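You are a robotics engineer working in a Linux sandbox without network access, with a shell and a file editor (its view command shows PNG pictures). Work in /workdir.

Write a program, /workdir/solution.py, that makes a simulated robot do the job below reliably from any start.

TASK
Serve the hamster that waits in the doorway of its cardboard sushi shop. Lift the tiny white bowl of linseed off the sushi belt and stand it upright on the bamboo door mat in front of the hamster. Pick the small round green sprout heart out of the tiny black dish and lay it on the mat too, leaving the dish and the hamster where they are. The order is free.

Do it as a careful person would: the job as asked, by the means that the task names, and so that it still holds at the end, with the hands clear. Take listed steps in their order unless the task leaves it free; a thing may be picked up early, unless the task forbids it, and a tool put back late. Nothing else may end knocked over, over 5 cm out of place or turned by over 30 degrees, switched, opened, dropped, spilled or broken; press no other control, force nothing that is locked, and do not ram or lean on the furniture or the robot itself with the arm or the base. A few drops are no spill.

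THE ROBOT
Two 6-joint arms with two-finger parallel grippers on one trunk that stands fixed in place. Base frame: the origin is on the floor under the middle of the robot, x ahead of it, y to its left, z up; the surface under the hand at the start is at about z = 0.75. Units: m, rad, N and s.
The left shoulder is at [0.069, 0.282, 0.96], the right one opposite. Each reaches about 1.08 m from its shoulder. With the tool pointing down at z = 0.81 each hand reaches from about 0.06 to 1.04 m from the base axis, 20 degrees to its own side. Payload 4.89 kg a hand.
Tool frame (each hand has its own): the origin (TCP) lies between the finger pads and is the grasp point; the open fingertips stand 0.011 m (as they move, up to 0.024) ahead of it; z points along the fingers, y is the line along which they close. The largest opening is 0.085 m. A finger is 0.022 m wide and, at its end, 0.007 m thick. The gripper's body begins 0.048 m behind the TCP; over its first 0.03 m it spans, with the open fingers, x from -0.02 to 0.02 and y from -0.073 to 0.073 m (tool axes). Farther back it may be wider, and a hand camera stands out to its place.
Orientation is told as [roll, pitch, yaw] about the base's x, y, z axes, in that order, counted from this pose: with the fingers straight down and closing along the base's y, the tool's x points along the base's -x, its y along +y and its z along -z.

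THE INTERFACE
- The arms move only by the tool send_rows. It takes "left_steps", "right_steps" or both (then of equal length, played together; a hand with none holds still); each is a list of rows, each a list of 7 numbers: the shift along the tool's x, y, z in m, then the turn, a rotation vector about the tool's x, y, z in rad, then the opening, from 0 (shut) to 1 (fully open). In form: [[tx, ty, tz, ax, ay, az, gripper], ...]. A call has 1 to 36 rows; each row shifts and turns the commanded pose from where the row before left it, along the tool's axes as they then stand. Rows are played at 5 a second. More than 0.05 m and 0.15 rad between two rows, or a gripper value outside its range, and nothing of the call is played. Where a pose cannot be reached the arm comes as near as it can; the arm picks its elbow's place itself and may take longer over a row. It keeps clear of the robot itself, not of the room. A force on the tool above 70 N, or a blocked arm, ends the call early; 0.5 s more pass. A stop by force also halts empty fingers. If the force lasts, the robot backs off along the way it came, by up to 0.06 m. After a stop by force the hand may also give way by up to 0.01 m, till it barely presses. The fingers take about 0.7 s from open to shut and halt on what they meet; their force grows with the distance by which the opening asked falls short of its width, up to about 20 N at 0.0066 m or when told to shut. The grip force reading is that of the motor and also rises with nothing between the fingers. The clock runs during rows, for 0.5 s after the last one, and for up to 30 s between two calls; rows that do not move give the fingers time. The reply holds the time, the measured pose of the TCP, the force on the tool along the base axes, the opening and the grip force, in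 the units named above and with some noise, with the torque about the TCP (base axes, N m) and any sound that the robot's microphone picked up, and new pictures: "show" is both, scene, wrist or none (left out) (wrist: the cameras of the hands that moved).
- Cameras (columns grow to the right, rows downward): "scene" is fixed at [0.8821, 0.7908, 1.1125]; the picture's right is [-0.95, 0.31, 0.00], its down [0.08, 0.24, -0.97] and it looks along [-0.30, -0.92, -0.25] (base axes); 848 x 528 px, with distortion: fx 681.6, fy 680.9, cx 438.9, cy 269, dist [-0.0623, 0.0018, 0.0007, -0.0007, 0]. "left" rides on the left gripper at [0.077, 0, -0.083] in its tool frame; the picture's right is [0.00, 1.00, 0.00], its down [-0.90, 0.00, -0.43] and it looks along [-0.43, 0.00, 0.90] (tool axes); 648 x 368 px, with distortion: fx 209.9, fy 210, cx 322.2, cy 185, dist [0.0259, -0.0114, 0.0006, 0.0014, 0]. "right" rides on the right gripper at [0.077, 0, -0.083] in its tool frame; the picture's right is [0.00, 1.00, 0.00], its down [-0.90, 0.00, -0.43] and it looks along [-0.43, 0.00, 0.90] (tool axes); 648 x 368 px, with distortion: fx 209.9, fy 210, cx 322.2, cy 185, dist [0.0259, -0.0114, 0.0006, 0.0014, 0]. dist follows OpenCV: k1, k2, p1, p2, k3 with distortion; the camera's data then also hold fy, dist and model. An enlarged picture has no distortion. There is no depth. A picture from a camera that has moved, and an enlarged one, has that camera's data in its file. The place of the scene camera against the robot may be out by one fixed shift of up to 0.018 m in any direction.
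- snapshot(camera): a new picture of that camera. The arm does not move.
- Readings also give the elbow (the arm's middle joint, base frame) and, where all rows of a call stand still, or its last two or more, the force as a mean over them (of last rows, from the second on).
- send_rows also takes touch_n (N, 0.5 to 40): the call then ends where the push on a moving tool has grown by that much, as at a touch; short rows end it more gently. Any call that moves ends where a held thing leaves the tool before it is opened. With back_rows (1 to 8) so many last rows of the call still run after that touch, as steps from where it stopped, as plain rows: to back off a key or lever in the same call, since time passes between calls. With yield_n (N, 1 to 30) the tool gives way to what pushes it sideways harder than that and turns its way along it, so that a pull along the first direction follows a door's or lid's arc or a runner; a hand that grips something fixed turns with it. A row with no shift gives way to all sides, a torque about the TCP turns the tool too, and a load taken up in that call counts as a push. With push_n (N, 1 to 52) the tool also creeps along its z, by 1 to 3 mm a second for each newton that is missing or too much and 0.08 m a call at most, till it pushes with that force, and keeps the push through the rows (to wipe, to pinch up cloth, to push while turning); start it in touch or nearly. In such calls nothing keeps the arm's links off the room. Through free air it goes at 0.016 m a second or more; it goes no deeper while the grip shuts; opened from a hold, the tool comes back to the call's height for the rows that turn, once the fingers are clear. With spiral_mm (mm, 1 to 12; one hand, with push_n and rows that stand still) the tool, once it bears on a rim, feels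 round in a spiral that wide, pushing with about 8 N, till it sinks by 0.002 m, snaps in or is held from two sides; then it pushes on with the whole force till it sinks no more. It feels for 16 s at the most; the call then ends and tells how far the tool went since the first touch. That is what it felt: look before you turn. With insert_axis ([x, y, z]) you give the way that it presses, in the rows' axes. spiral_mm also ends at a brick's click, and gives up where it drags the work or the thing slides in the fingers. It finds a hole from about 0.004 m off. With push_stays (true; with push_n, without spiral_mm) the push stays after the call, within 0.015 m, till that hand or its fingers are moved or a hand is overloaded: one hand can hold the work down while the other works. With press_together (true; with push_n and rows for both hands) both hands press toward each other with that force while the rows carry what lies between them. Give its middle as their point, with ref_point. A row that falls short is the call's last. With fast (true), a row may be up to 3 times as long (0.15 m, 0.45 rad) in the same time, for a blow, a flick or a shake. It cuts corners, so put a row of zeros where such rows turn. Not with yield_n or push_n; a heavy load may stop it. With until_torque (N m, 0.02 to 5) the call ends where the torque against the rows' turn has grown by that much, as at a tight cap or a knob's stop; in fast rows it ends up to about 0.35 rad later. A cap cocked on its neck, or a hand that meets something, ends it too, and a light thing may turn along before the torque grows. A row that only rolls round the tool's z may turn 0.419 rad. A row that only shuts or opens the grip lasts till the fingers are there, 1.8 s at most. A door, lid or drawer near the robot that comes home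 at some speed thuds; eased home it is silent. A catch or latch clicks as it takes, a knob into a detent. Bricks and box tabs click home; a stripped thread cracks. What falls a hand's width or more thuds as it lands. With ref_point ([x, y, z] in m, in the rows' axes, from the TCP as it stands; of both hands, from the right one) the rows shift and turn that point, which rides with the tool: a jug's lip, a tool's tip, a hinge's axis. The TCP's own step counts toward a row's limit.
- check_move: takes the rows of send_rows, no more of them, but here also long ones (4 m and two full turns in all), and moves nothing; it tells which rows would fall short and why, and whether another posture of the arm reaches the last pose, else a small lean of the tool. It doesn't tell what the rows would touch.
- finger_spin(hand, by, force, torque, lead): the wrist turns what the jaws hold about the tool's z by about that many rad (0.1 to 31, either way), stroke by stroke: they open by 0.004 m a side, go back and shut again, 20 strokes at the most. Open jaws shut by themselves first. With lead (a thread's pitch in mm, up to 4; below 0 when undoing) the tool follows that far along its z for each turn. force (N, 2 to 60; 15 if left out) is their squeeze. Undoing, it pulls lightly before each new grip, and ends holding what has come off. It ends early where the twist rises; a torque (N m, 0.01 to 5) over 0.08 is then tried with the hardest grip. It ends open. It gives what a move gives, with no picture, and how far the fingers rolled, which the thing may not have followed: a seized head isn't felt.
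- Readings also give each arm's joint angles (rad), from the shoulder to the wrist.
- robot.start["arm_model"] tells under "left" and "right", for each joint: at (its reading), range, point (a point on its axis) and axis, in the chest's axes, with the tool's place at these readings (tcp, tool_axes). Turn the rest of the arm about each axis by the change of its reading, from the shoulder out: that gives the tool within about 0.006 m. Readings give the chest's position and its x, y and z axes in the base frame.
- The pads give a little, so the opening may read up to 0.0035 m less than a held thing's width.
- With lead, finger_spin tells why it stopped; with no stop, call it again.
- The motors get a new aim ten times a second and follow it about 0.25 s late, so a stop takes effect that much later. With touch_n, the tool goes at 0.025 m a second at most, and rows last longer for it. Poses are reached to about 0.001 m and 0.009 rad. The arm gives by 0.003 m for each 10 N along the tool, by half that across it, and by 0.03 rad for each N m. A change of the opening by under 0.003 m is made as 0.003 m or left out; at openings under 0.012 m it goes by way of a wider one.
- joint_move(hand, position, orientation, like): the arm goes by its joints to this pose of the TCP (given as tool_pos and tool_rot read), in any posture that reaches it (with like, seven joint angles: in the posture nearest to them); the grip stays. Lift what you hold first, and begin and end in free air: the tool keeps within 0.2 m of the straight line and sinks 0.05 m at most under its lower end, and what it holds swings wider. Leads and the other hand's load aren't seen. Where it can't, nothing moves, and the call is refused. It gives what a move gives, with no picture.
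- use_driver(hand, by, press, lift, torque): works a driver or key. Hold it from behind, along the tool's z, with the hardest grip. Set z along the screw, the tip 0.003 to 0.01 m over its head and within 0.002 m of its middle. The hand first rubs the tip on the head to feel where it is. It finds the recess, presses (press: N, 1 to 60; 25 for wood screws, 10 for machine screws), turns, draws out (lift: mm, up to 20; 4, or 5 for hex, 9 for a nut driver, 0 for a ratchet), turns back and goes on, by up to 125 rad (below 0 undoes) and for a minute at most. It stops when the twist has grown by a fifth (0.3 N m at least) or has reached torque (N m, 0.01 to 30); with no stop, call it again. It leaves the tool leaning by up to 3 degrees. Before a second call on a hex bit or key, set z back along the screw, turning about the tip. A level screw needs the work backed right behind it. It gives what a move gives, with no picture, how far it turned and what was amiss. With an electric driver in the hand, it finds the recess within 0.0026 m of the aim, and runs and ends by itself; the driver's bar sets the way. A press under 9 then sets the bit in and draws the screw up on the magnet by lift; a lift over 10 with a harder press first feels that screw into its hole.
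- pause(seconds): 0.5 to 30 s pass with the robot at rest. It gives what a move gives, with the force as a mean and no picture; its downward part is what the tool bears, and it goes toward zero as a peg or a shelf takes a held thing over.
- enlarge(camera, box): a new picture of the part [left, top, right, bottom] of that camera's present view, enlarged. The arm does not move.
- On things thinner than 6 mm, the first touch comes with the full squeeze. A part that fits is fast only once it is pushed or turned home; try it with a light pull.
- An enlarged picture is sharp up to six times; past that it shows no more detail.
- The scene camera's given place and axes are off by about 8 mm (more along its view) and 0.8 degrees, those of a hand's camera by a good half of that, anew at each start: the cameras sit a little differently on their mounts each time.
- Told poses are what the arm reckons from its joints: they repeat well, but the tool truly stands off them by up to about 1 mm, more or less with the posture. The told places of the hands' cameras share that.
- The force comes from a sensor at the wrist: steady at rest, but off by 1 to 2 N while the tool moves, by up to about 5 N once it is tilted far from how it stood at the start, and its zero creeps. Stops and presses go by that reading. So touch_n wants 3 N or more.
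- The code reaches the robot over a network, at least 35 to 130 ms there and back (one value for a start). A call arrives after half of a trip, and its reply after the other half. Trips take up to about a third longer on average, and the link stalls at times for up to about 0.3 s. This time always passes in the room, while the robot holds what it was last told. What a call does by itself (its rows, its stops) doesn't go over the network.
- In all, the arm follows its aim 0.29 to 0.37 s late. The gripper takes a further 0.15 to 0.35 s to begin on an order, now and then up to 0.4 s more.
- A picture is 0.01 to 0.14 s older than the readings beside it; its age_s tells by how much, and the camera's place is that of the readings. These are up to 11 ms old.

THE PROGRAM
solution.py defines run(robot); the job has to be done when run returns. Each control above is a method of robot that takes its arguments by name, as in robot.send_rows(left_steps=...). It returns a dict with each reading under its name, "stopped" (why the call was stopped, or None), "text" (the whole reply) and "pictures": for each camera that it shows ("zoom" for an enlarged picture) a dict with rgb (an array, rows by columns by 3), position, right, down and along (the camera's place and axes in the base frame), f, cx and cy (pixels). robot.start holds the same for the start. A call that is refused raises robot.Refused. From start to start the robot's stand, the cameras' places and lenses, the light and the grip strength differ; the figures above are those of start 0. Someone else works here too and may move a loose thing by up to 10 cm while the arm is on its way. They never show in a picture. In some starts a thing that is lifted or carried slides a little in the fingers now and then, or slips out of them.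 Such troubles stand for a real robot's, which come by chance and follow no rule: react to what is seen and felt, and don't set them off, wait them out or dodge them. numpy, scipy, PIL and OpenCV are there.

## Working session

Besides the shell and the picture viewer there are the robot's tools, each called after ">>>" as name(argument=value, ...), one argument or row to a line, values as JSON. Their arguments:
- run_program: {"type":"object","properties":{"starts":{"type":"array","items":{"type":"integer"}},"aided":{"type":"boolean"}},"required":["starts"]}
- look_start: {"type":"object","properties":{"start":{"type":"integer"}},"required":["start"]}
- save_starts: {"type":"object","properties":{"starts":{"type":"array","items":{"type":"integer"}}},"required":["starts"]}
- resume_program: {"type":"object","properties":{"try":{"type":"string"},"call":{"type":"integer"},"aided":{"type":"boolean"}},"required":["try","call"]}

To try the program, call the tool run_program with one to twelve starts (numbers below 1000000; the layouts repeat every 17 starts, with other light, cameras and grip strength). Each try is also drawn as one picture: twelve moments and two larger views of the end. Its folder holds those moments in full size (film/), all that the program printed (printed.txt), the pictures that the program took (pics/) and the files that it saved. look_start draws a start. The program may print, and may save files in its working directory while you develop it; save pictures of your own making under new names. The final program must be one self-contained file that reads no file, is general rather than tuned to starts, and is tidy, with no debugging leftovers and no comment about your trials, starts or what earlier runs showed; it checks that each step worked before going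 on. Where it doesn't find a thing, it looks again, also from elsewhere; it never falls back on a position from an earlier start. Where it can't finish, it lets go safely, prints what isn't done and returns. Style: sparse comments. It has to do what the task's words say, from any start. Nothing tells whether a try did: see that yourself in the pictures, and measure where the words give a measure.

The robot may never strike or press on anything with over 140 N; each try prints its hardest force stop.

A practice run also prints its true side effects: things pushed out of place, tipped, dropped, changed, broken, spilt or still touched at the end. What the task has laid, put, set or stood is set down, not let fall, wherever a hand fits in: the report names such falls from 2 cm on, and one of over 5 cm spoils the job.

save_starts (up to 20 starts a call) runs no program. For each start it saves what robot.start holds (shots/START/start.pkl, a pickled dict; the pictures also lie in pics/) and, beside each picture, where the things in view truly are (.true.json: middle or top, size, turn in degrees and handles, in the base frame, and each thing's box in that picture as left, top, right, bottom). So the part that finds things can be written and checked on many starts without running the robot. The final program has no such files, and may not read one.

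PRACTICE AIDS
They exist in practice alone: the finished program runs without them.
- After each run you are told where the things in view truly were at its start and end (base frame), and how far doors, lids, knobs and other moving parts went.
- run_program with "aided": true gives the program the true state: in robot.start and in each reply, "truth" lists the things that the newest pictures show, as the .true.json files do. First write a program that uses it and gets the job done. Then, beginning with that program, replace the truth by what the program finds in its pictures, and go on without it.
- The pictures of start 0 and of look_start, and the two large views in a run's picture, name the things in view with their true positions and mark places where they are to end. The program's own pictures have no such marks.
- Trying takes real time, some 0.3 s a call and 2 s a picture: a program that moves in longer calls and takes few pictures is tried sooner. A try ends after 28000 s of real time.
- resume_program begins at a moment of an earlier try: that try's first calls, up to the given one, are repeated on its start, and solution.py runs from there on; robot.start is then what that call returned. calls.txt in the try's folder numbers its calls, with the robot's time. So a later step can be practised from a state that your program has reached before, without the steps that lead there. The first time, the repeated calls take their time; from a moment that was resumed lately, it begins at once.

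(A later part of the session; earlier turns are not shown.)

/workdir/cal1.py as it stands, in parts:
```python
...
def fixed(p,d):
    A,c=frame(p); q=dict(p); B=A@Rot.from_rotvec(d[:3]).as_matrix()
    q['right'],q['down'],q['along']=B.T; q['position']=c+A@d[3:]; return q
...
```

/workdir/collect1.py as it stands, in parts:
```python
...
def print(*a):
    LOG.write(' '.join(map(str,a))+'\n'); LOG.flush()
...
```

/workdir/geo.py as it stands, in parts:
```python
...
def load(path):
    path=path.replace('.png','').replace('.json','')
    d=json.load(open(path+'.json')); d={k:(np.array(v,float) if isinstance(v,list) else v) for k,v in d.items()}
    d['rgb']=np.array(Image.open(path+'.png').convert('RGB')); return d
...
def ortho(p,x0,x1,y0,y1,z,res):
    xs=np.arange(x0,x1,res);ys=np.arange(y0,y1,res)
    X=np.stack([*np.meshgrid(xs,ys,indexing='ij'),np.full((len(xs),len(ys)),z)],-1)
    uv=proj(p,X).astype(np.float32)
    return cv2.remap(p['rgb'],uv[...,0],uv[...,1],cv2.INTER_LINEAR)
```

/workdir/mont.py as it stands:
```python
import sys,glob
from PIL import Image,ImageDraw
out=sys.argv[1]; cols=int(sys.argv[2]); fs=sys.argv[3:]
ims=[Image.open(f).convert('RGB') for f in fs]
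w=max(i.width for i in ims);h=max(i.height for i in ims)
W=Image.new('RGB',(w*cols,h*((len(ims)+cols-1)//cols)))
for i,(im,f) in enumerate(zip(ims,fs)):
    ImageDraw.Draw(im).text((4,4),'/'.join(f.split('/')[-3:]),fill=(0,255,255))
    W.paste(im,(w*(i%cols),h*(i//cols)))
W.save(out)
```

View /workdir/view/over6.png

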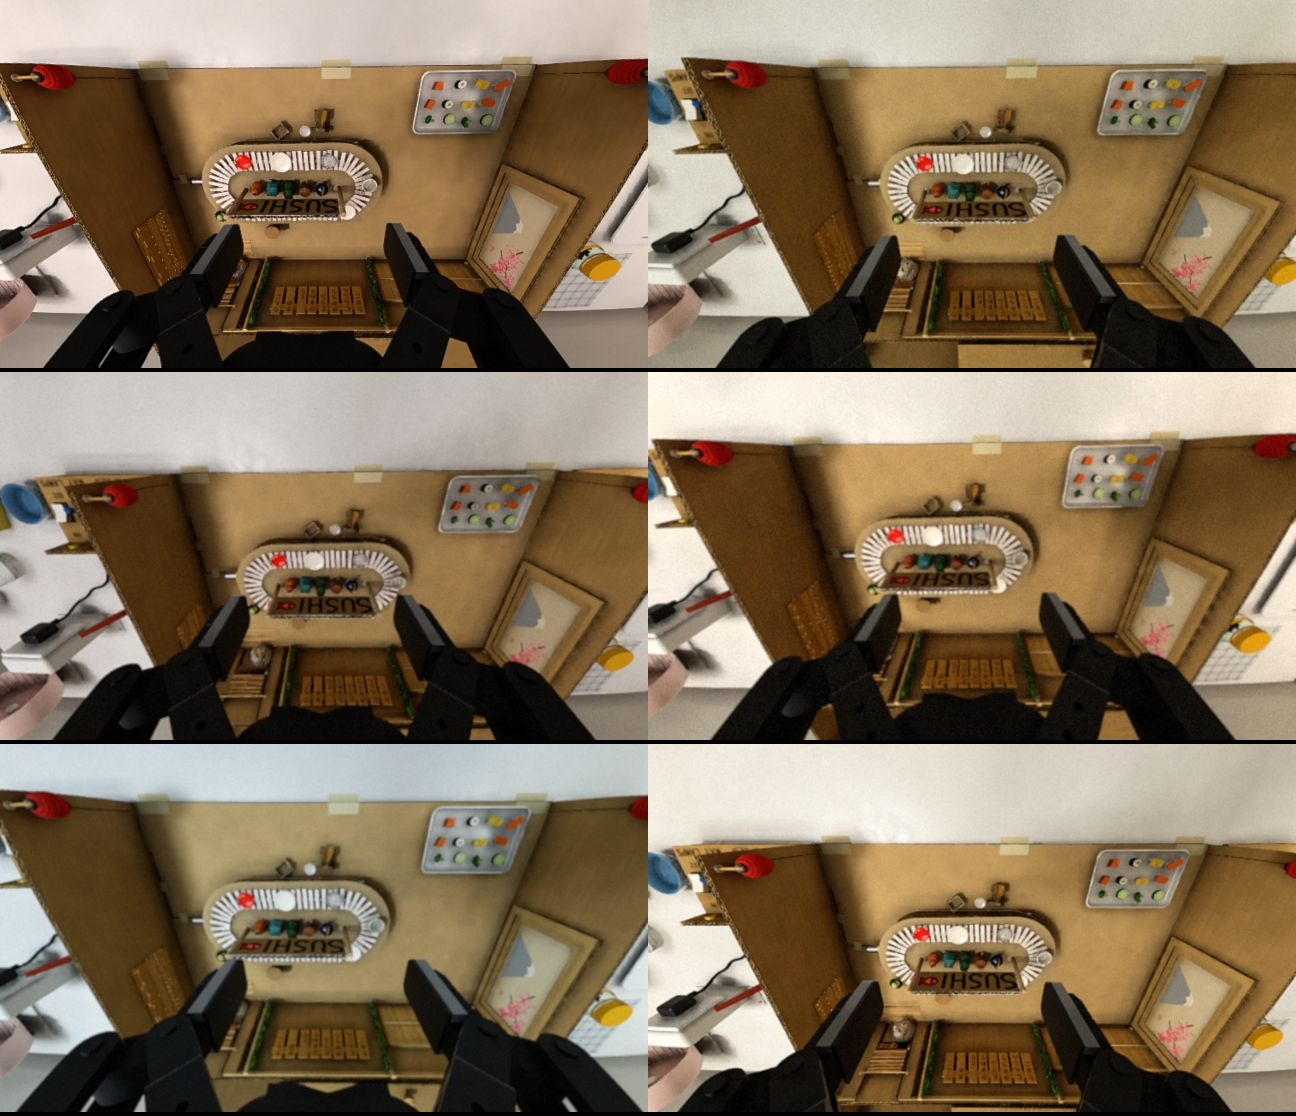

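View /workdir/view/det6.png

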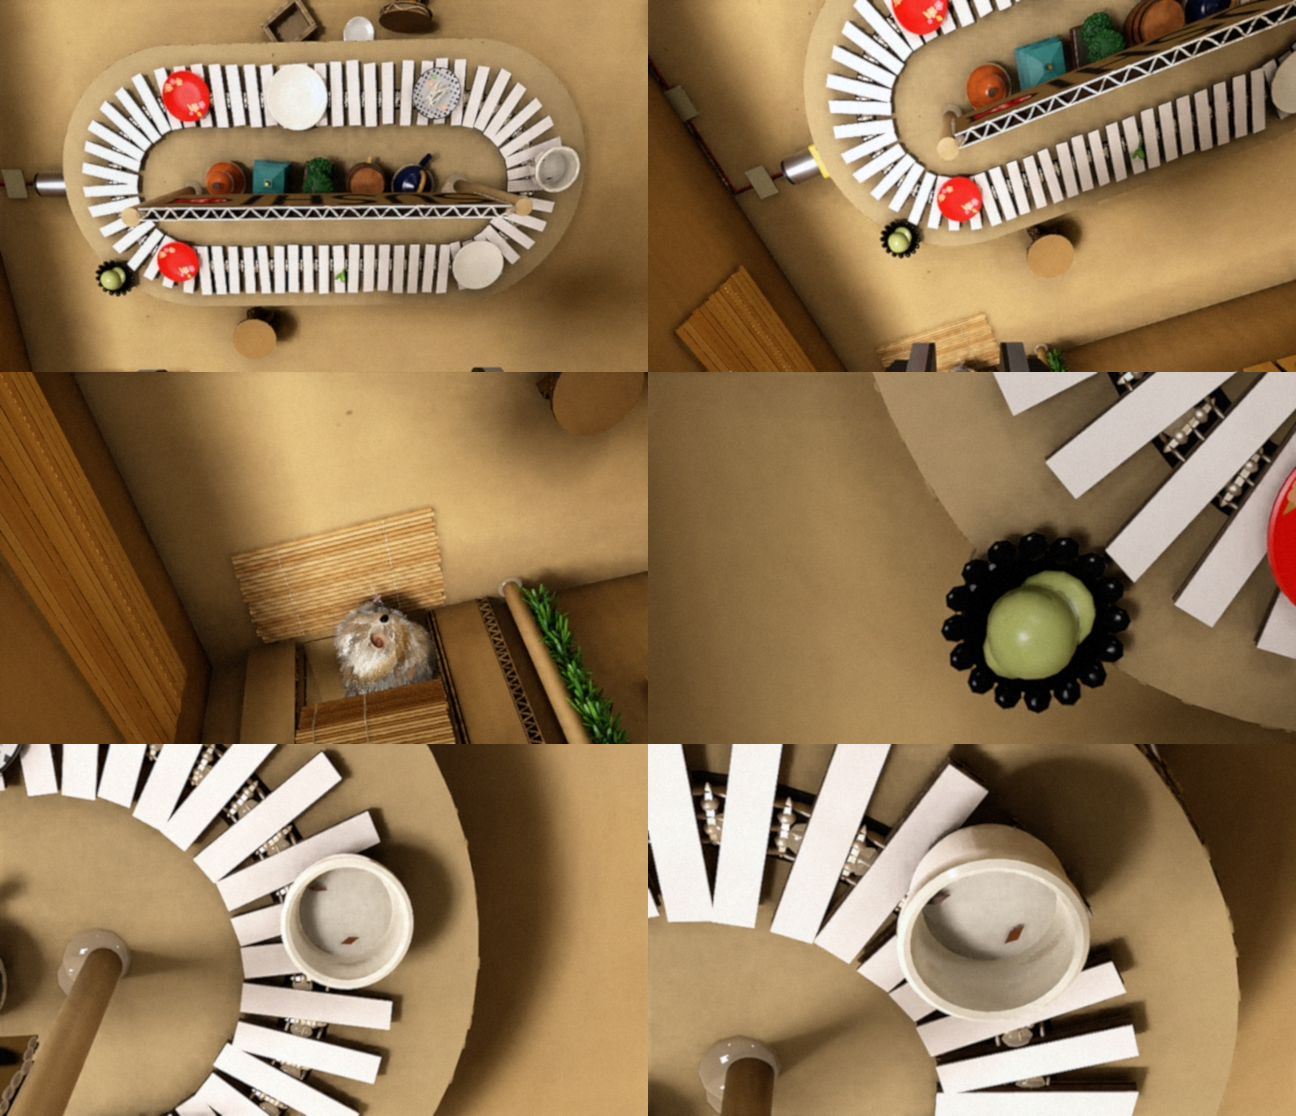

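```bash
cd /workdir; ls runs; grep -h "^grip\|^lift\|^lower" runs/006_start{2,3,4}/log.txt runs/005_start{0,2}/log.txt 2>/dev/null | cut -c1-140 | head -30; python - <<'E'
import pickle,numpy as np,json,glob
for s in range(17):
    d=pickle.load(open(f'shots/{s}/start.pkl','rb')); print(s,d['left_tool_pos'],d['left_tool_rot'],d['right_tool_pos'],d['right_tool_rot'])
v=pickle.load(open('runs/007_start0/views.pkl','rb')); print(v['truth'])
for f in glob.glob('shots/0/pics/*.true.json'):
    for t in json.load(open(f)) if isinstance(json.load(open(f)),list) else json.load(open(f)).get('things',[]):
        if any(k in t['name'] for k in ('sprout','dish','mat','hamster','mini bowl')): print(f[-22:],t)
E
```

```text
002_start0
003_start0
004_start0
005_start0
005_start1
005_start2
006_start2
006_start3
006_start4
006_start5
006_start6
006_start7
006_start8
006_start9
007_start0
007_start1
007_start11
007_start2
007_start6
007_start9
008_start3
008_start5
grip err [-0.9 -0.6  0.1]  F [-0.6, -0.1, -1.0] w 0.0253 27.3 t 13.4 []
lift err [-1.1 -0.4  0.1]  F [-1.0, 0.1, -0.8] w 0.0253 27.3 t 15.0 []
lower err [-0.8  0.2  0.6]  F [-0.8, 0.6, 1.8] w 0.0253 27.5 t 26.7 []
grip err [-0.5  0.5  0.3]  F [-0.3, 0.3, 2.2] w 0.0113 19.7 t 38.9 []
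lift err [-0.7  0.1 -0.5]  F [-0.8, -0.3, -0.5] w 0.0113 19.3 t 40.5 []
lower err [-0.7  0.4 -0.6]  F [-0.8, 0.1, 0.2] w 0.0113 19.3 t 46.1 []
grip err [-0.2  0.3 -0.2]  F [0.3, -1.6, 1.4] w 0.0251 18.5 t 9.6 []
lift err [-0.1  0.1  0.3]  F [0.1, -1.3, 0.7] w 0.0251 17.2 t 11.4 []
lower err [ 0.  -1.1 -0. ]  F [0.0, -1.6, 1.1] w 0.0251 17.0 t 22.8 []
grip err [-0.3 -0.8  0. ]  F [0.7, 0.2, 0.7] w 0.0109 12.7 t 35.7 []
lift err [-0.1 -0.8 -0.2]  F [0.3, -0.3, 0.0] w 0.0109 12.2 t 37.5 []
lower err [-0.7 -1.1  0. ]  F [0.3, -1.2, 1.8] w 0.0109 11.6 t 43.3 []
grip err [0.2 0.3 0.1]  F [0.3, 0.2, 0.0] w 0.0252 17.6 t 9.9 []
lift err [-0.1  0.3  0.2]  F [0.2, -0.1, -0.6] w 0.0252 17.9 t 11.7 []
lower err [0.7 0.3 0.3]  F [0.5, -0.3, 2.0] w 0.0252 18.0 t 22.7 []
grip err [ 0.6  0.4 -0.5]  F [-0.1, 0.2, 0.8] w 0.0112 10.7 t 34.8 []
lift err [ 0.8  0.3 -0.2]  F [-0.3, -0.4, -0.3] w 0.0112 11.3 t 36.6 []
lower err [ 0.5  0.5 -0.5]  F [-0.4, -0.1, 0.9] w 0.0112 10.5 t 42.2 []
0 [0.5026, 0.3155, 1.0429] [0.0, 0.0, 0.0] [0.5336, -0.1718, 0.9984] [0.0, -0.002, 0.0]
1 [0.5264, 0.3964, 1.0876] [0.0, 0.0, 0.0] [0.5462, -0.1253, 1.1032] [0.002, -0.002, -0.002]
2 [0.3533, 0.6661, 1.0177] [0.0, -0.002, 0.0] [0.6845, -0.2122, 1.0159] [0.0, 0.0, 0.0]
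3 [0.6994, 0.3198, 1.0027] [0.0, 0.0, 0.0] [0.6032, -0.2198, 1.0004] [0.0, 0.0, -0.002]
4 [0.5908, 0.4488, 1.0566] [0.0, -0.002, 0.0] [0.6589, -0.0857, 1.0068] [0.0, 0.0, 0.002]
5 [0.4888, 0.3422, 1.0042] [0.0, 0.0, 0.0] [0.5303, -0.1819, 1.0638] [0.0, -0.002, 0.0]
6 [0.591, 0.3701, 0.9996] [0.0, 0.0, 0.0] [0.5873, -0.1789, 1.0757] [0.0, 0.0, 0.0]
7 [0.5897, 0.4512, 0.9963] [0.0, 0.0, -0.002] [0.6652, -0.1296, 1.002] [0.0, 0.0, 0.0]
8 [0.3572, 0.6659, 1.0279] [0.0, 0.0, 0.0] [0.5532, -0.0852, 1.1039] [0.002, -0.002, 0.001]
9 [0.5106, 0.3258, 1.0202] [-0.002, 0.0, 0.0] [0.6031, -0.1595, 1.0783] [0.0, 0.0, 0.0]
10 [0.6054, 0.4682, 0.9985] [0.0, -0.002, -0.002] [0.5494, -0.1121, 1.0963] [0.002, -0.002, -0.002]
11 [0.5546, 0.4027, 1.0638] [0.0, 0.0, 0.0] [0.607, -0.1917, 1.0739] [0.0, -0.002, 0.0]
12 [0.6492, 0.4401, 1.0897] [0.0, -0.002, 0.0] [0.5924, -0.1916, 1.0313] [0.002, -0.002, -0.002]
13 [0.5658, 0.3594, 1.0306] [0.0, 0.0, 0.0] [0.5548, -0.0829, 1.063] [0.0, -0.001, 0.0]
14 [0.5402, 0.3487, 1.0696] [0.0, 0.0, 0.0] [0.6183, -0.1652, 1.075] [0.002, 0.0, -0.002]
15 [0.6083, 0.4516, 1.0237] [-0.002, 0.0, 0.0] [0.6231, -0.1962, 1.0578] [0.0, 0.0, 0.002]
16 [0.5144, 0.3243, 1.0254] [-0.002, -0.002, 0.002] [0.55, -0.109, 1.0939] [0.002, -0.002, 0.0]
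{'mini bowl': array([0.739, 0.288, 0.813]), 'bamboo door mat_goal': array([ 0.92 , -0.016,  0.758]), 'sprout heart': array([0.808, 0.009, 0.809]), 'black mini dish': array([0.808, 0.01 , 0.804]), 'hamster figure': array([ 0.984, -0.001,  0.779]), 'bamboo door mat': array([ 0.935, -0.016,  0.757])}
cs/000_scene.true.json {'name': 'mini bowl', 'centre': [0.739, 0.288, 0.813], 'size': [0.026, 0.025, 0.014], 'yaw': -90.0, 'tilt': 0, 'foot_top_z': [0.806, 0.82], 'box': [396, 453, 427, 481]}
cs/000_scene.true.json {'name': 'bamboo door mat', 'top': [0.92, -0.016, 0.758], 'size': [0.09, 0.024], 'yaw': -90.0}
cs/000_scene.true.json {'name': 'sprout heart', 'centre': [0.808, 0.009, 0.809], 'size': [0.012, 0.012, 0.012], 'yaw': -90.0, 'tilt': 0, 'foot_top_z': [0.803, 0.815], 'box': [283, 359, 296, 370]}
cs/000_scene.true.json {'name': 'water dish', 'centre': [0.6, -0.37, 0.765], 'size': [0.072, 0.07, 0.029], 'yaw': -90.0, 'tilt': 0, 'foot_top_z': [0.75, 0.779]}
cs/000_right.true.json {'name': 'mini bowl', 'centre': [0.739, 0.288, 0.813], 'size': [0.026, 0.025, 0.014], 'yaw': -90.0, 'tilt': 0, 'foot_top_z': [0.806, 0.82], 'box': [582, 260, 607, 277]}
cs/000_right.true.json {'name': 'bamboo door mat', 'top': [0.92, -0.016, 0.758], 'size': [0.09, 0.024], 'yaw': -90.0}
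cs/000_right.true.json {'name': 'sprout heart', 'centre': [0.808, 0.009, 0.809], 'size': [0.012, 0.012, 0.012], 'yaw': -90.0, 'tilt': 0, 'foot_top_z': [0.803, 0.815]}
cs/000_right.true.json {'name': 'water dish', 'centre': [0.6, -0.37, 0.765], 'size': [0.072, 0.07, 0.029], 'yaw': -90.0, 'tilt': 0, 'foot_top_z': [0.75, 0.779], 'box': [173, 163, 222, 205]}
ics/000_left.true.json {'name': 'mini bowl', 'centre': [0.739, 0.288, 0.813], 'size': [0.026, 0.025, 0.014], 'yaw': -90.0, 'tilt': 0, 'foot_top_z': [0.806, 0.82], 'box': [300, 253, 313, 266]}
ics/000_left.true.json {'name': 'bamboo door mat', 'top': [0.92, -0.016, 0.758], 'size': [0.09, 0.024], 'yaw': -90.0}
ics/000_left.true.json {'name': 'sprout heart', 'centre': [0.808, 0.009, 0.809], 'size': [0.012, 0.012, 0.012], 'yaw': -90.0, 'tilt': 0, 'foot_top_z': [0.803, 0.815]}
ics/000_left.true.json {'name': 'water dish', 'centre': [0.6, -0.37, 0.765], 'size': [0.072, 0.07, 0.029], 'yaw': -90.0, 'tilt': 0, 'foot_top_z': [0.75, 0.779], 'box': [-15, 190, -8, 207]}
```

```bash
cd /workdir; ls runs/005_start0/pics | grep png | tr '\n' ' '; ls runs/005_start2/pics | grep png | tr '\n' ' '; ls runs/008_start3 runs/008_start3/pics | head -30
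```

```text
000_left.png 000_right.png 000_scene.png 002_zoom.png 006_zoom.png 012_zoom.png 019_zoom.png 024_zoom.png 030_zoom.png 039_zoom.png 042_zoom.png 000_left.png 000_right.png 000_scene.png 002_zoom.png 006_zoom.png 012_zoom.png 019_zoom.png 024_zoom.png 030_zoom.png 039_zoom.png 041_zoom.png runs/008_start3:
calls.txt
film
film.png
log.txt
pics
printed.txt
solution.py

runs/008_start3/pics:
000_left.json
000_left.png
000_right.json
000_right.png
000_scene.json
000_scene.png
005_zoom.json
005_zoom.png
```

```bash
cd /workdir; python mont.py view/a.png 2 runs/005_start0/pics/0{12,19,24,30,39,42}_zoom.png
```

```text
(no output)
```

View /workdir/view/a.png

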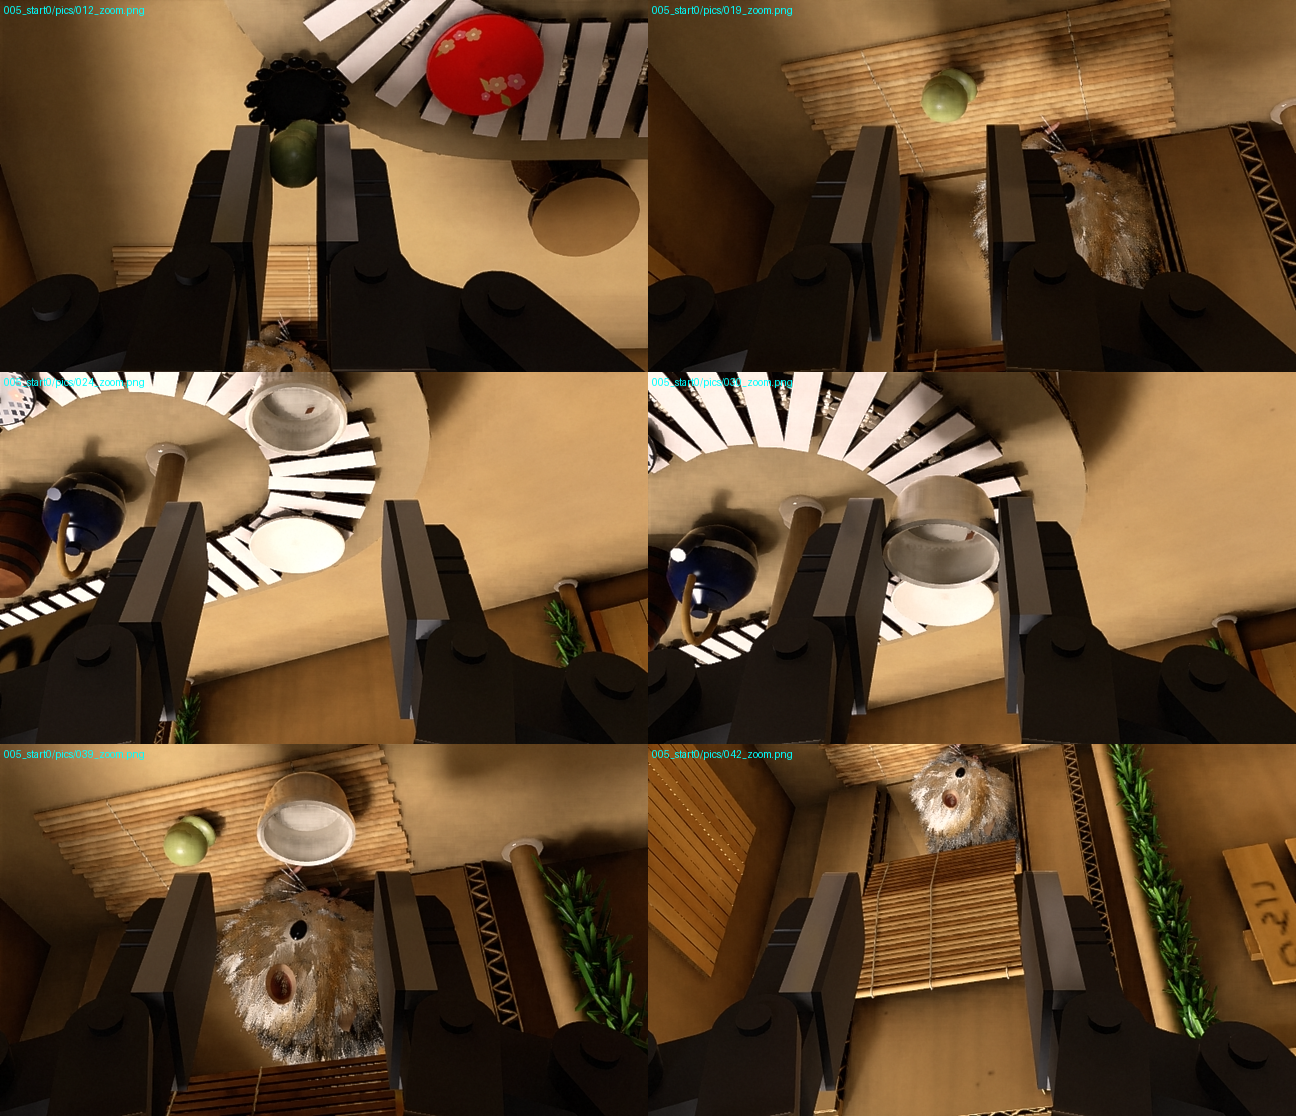

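```bash
cd /workdir; cat > t0.py <<'E'
import pickle,numpy as np,cv2
from geo import *
from cal1 import fixed
D=pickle.load(open('cal3.pkl','rb'))
rows=[]
for s in (0,1,2,6,9,11):
    v=pickle.load(open(f'runs/007_start{s}/views.pkl','rb')); T=v['truth']; r=[]
    for k,n,dz,h in (('c0','mini bowl',.007,.02),('c3','mini bowl',.007,.02),('b1','mini bowl',.007,.02),('c0','sprout heart',0,.016),('c4','sprout heart',0,.016),('s0','sprout heart',0,.016),('m0','bamboo door mat',.001,.075)):
        c=T[n]; r.append(cv2.resize(ortho(fixed(v[k],D[s]),c[0]-h,c[0]+h,c[1]-h,c[1]+h,c[2]+dz,h/90),(180,180)))
    rows.append(np.hstack(r))
Image.fromarray(np.vstack(rows)).save('view/a.png')
E
python t0.py
```

```text
(no output)
```

View /workdir/view/a.png

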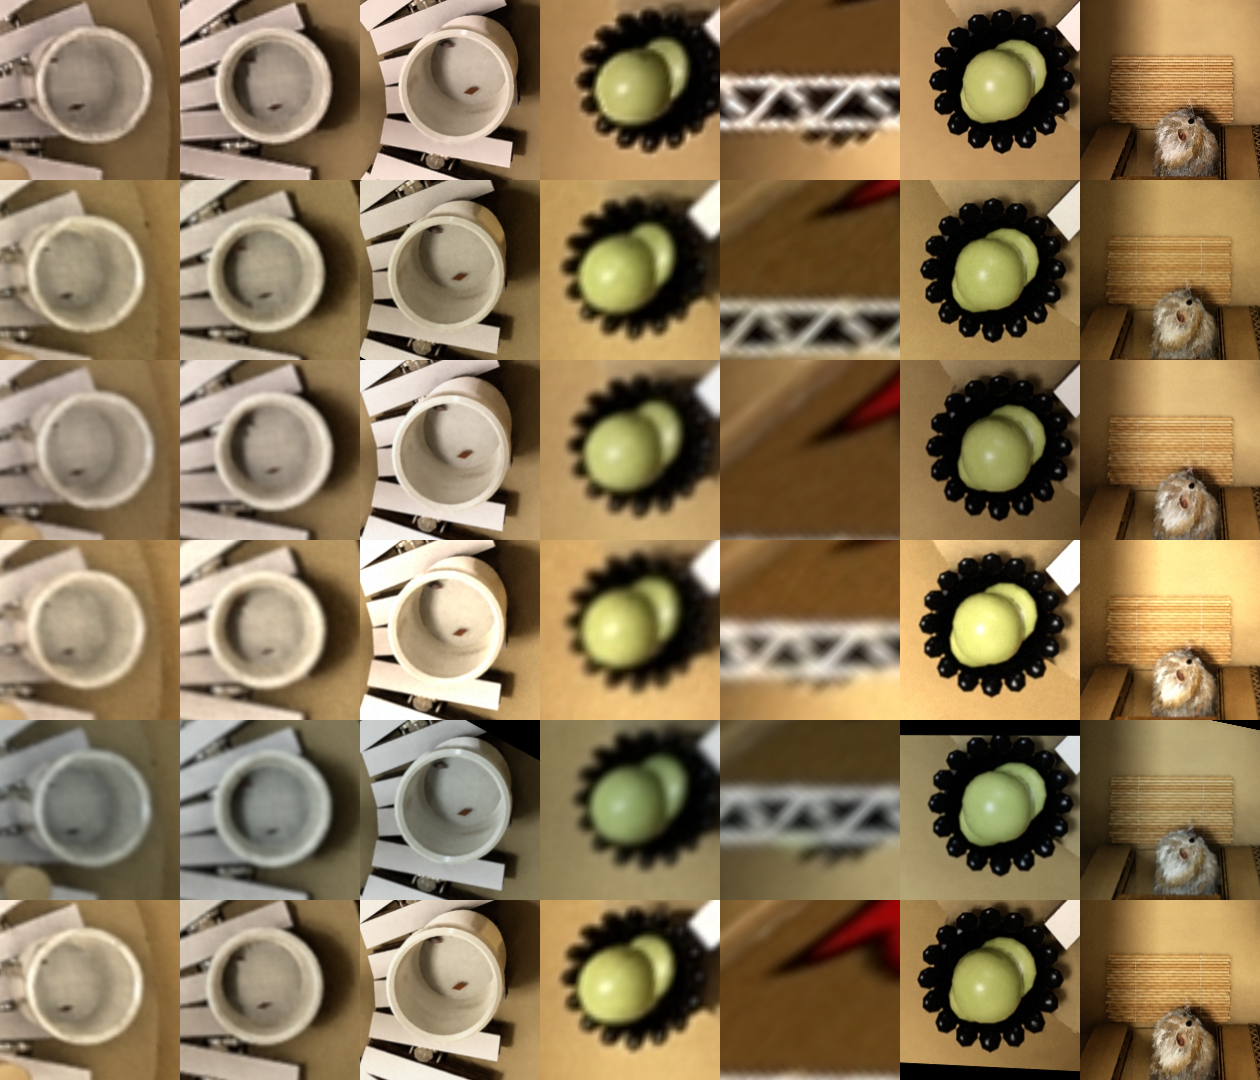

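```bash
cd /workdir
cat > t0.py <<'E'
import pickle,numpy as np,cv2
from geo import *
from cal1 import fixed
np.set_printoptions(precision=2,suppress=True,linewidth=200)
D=pickle.load(open('cal3.pkl','rb'))
for s in (0,1,2,6,9,11):
    v=pickle.load(open(f'runs/007_start{s}/views.pkl','rb')); T=v['truth']; o=T['mini bowl']-[.739,.288,.813]
    P={k:fixed(v[k],D[s]) for k in v if k!='truth'}
    def col(k,c,h): 
        c=np.array(c)+o; return ortho(P[k],c[0]-h,c[0]+h,c[1]-h,c[1]+h,c[2],.0004).reshape(-1,3).astype(float)
    W=[]
    for k in ('c0','c1','c3','c6'):
        w=col(k,(.803,.12,.806),.012) if k!='c1' else col(k,(.70,.10,.806),.012); w=w[w.sum(1)>np.percentile(w.sum(1),60)]; W.append(np.median(w,0))
    w=W[0]; print(s,'white',*W)
    def ab(x):
        x=x/w; a=np.log(x[:,1]/x[:,0]); b=np.log((x[:,2]+1e-3)/x[:,1]); return f'{np.percentile(a,[5,50,95])}{np.percentile(b,[5,50,95])} {np.median(x[:,1]):.2f}'
    for n,k,c,h in (('sprout','c0',(.808,.009,.809),.004),('sprout','s0',(.808,.009,.809),.004),('floor','m0',(.87,-.02,.756),.02),('mat','m0',(.92,-.02,.758),.01),('hamst','m0',(.96,-.001,.79),.01),('bowl','c0',(.739,.288,.82),.007),('bonsai','c0',(.745,.15,.83),.005)):
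        if s in (0,6,9): print('   ',n,k,ab(col(k,c,h)))
E
python t0.py
```

```text
0 white [247. 226. 214.] [255. 248. 238.] [247. 225. 213.] [254. 235. 223.]
    sprout c0 [0.05 0.06 0.07][-0.6  -0.47 -0.3 ] 0.80
    sprout s0 [0.06 0.07 0.08][-0.52 -0.48 -0.31] 0.84
    floor m0 [-0.17 -0.12 -0.11][-0.4  -0.35 -0.34] 0.79
    mat m0 [-0.3  -0.19 -0.11][-0.66 -0.42 -0.29] 0.70
    hamst m0 [-0.39 -0.09  0.01][-0.61 -0.17 -0.02] 0.63
    bowl c0 [-0.05 -0.03 -0.02][-0.11 -0.08 -0.06] 0.54
    bonsai c0 [-0.09  0.78  1.34][-1.69 -0.76 -0.41] 0.21
1 white [254. 244. 224.] [214. 206. 190.] [236. 228. 209.] [222. 210. 190.]
2 white [241. 234. 229.] [255. 254. 251.] [245. 235. 228.] [220. 203. 192.]
6 white [255. 255. 249.] [255. 255. 252.] [255. 255. 241.] [255. 255. 246.]
    sprout c0 [-0.08 -0.01  0.  ][-0.86 -0.59 -0.38] 0.75
    sprout s0 [-0.02  0.    0.01][-0.64 -0.54 -0.33] 0.96
    floor m0 [-0.22 -0.07 -0.05][-0.45 -0.4  -0.38] 0.93
    mat m0 [-0.29 -0.17 -0.04][-0.6  -0.47 -0.36] 0.83
    hamst m0 [-0.4  -0.17  0.  ][-0.59 -0.25 -0.04] 0.72
    bowl c0 [-0.12 -0.1  -0.08][-0.18 -0.16 -0.13] 0.62
    bonsai c0 [-0.21  0.67  0.9 ][-1.59 -0.92 -0.56] 0.22
9 white [199. 203. 202.] [220. 224. 225.] [207. 210. 209.] [210. 213. 212.]
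    sprout c0 [0.06 0.09 0.11][-0.61 -0.45 -0.3 ] 0.80
    sprout s0 [0.07 0.08 0.1 ][-0.49 -0.44 -0.28] 0.90
    floor m0 [nan nan nan][-0.38 -0.34   nan] 0.81
    mat m0 [-0.24 -0.17 -0.12][-0.54 -0.41 -0.31] 0.72
    hamst m0 [-0.28 -0.06  0.01][-0.45 -0.15 -0.02] 0.68
    bowl c0 [-0.    0.01  0.02][-0.09 -0.07 -0.05] 0.55
    bonsai c0 [-0.14  0.92  1.41][-1.31 -0.75 -0.45] 0.22
11 white [255. 255. 240.] [236. 232. 220.] [223. 216. 203.] [235. 216. 195.]/workdir/t0.py:16: RuntimeWarning: divide by zero encountered in divide
  x=x/w; a=np.log(x[:,1]/x[:,0]); b=np.log((x[:,2]+1e-3)/x[:,1]); return f'{np.percentile(a,[5,50,95])}{np.percentile(b,[5,50,95])} {np.median(x[:,1]):.2f}'
/workdir/t0.py:16: RuntimeWarning: invalid value encountered in divide
  x=x/w; a=np.log(x[:,1]/x[:,0]); b=np.log((x[:,2]+1e-3)/x[:,1]); return f'{np.percentile(a,[5,50,95])}{np.percentile(b,[5,50,95])} {np.median(x[:,1]):.2f}'
numpy/lib/_function_base_impl.py:4671: RuntimeWarning: invalid value encountered in subtract
  diff_b_a = subtract(b, a)
```

```bash
cd /workdir; cat > t0.py <<'E'
import pickle,numpy as np,cv2,json,glob
from geo import *
from cal1 import fixed
D=pickle.load(open('cal3.pkl','rb'))
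seen={}
for f in glob.glob('shots/0/pics/*.true.json'):
    d=json.load(open(f)); 
    for t in (d if isinstance(d,list) else d['things']): seen[t['name']+str(t.get('centre'))]=t
for t in seen.values():
    if 'centre' in t: print(t['name'],np.round(np.array(t['centre'])-[.751,.148,.806],3),t['size'],end=' | ')
v=pickle.load(open(f'runs/007_start0/views.pkl','rb'))
ims=[]
for z in (.756,.93):
    im=ortho(fixed(v['over'],D[0]),.751-.3,.751+.3,.148-.35,.148+.45,z,.001).copy()
    for k in range(0,801,50): cv2.line(im,(k,0),(k,600),(0,255,255) if k==350 else (0,120,255),1); cv2.putText(im,str(k-350),(k+2,12),0,.4,(0,0,0))
    for k in range(0,601,50): cv2.line(im,(0,k),(800,k),(0,255,255) if k==300 else (0,120,255),1); cv2.putText(im,str(k-300),(2,k-2),0,.4,(0,255,0))
    ims.append(im[:600,:800])
Image.fromarray(np.vstack(ims)).save('view/a.png')
E
python t0.py
```

```text
mini bowl [-0.01  0.14  0.01] [0.026, 0.025, 0.014] | sprout heart [ 0.06 -0.14  0.  ] [0.012, 0.012, 0.012] | Traceback (most recent call last):
  File "/workdir/t0.py", line 10, in <module>
    if 'centre' in t: print(t['name'],np.round(np.array(t['centre'])-[.751,.148,.806],3),t['size'],end=' | ')
                                                                                         ~^^^^^^^^
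KeyError: 'size'
```

View /workdir/view/a.png

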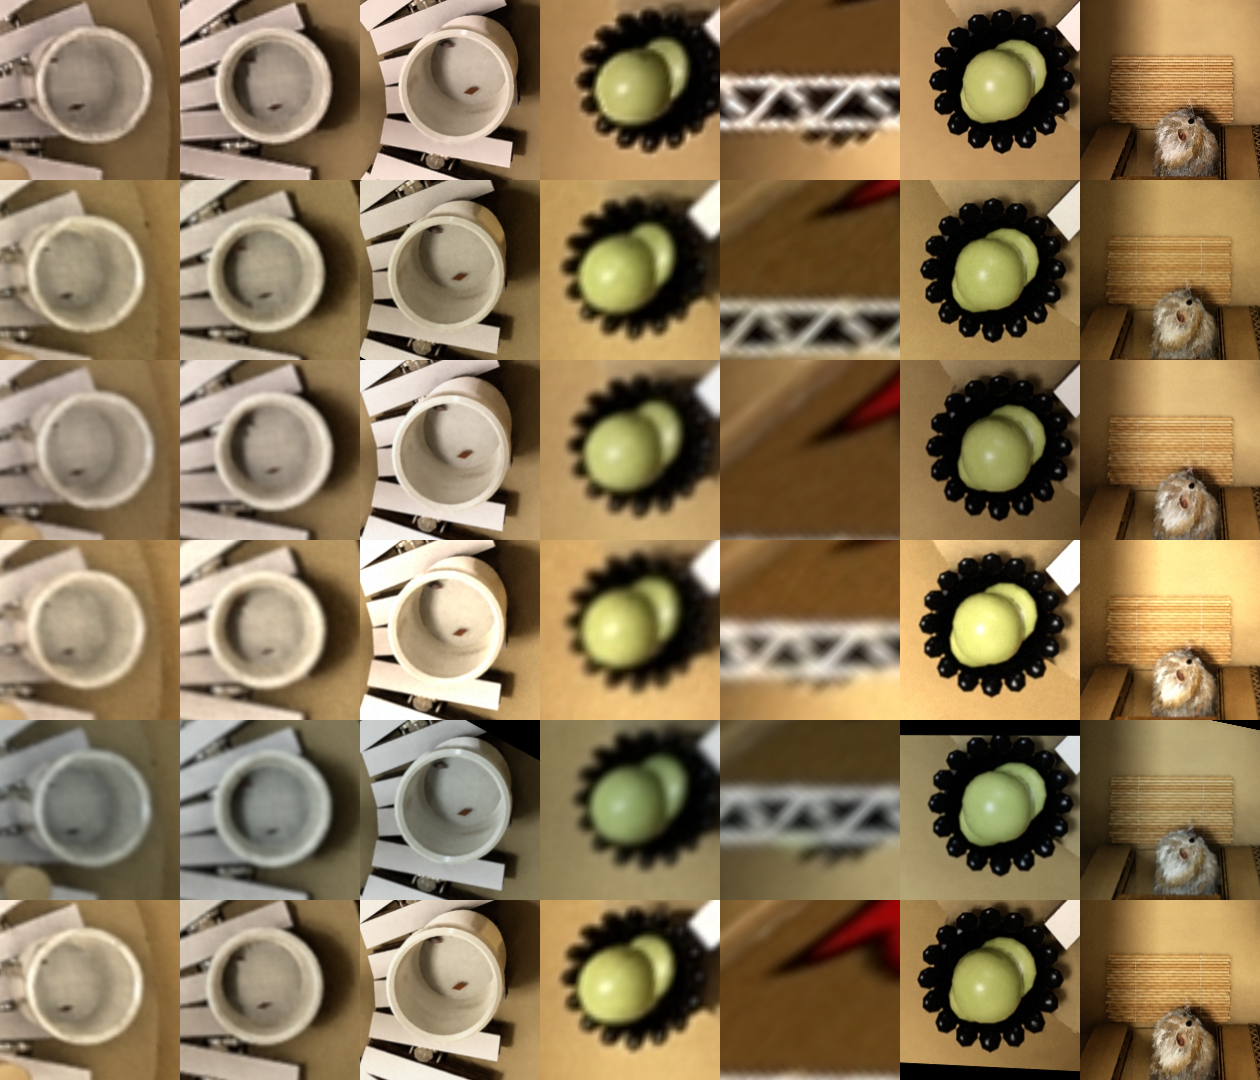

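```bash
cd /workdir; sed -i "s/    if 'centre' in t: print.*/    if 'centre' in t: print(t['name'],np.round((np.array(t['centre'])-[.751,.148,.806])*1000).astype(int),t.get('size',''),end=' | ')/" t0.py; python t0.py
```

```text
mini bowl [-12 140   7] [0.026, 0.025, 0.014] | sprout heart [  57 -139    3] [0.012, 0.012, 0.012] | direction lever [-147 -388    8]  | speed dial [-139 -335   -4]  | belt switch [-139 -280   -8]  | lantern switch [-139 -428   -8]  | lap reset button [ -87 -414    8]  | carrot cube [-167  249  -41] [0.014, 0.014, 0.011] | dusting brush [  29 -346   25] [0.02, 0.02, 0.15] | carrot cube [-139  242  -41] [0.013, 0.016, 0.01] | mini sushi roll [-169  284  -41] [0.014, 0.014, 0.011] | mini sushi roll [-139  271  -41] [0.014, 0.014, 0.011] | water dish [-151 -518  -41] [0.072, 0.07, 0.029] | broccoli floret [-114  247  -40] [0.019, 0.014, 0.012] | dried chicken shred [-54  68   3] [0.018, 0.008, 0.003] | 
```

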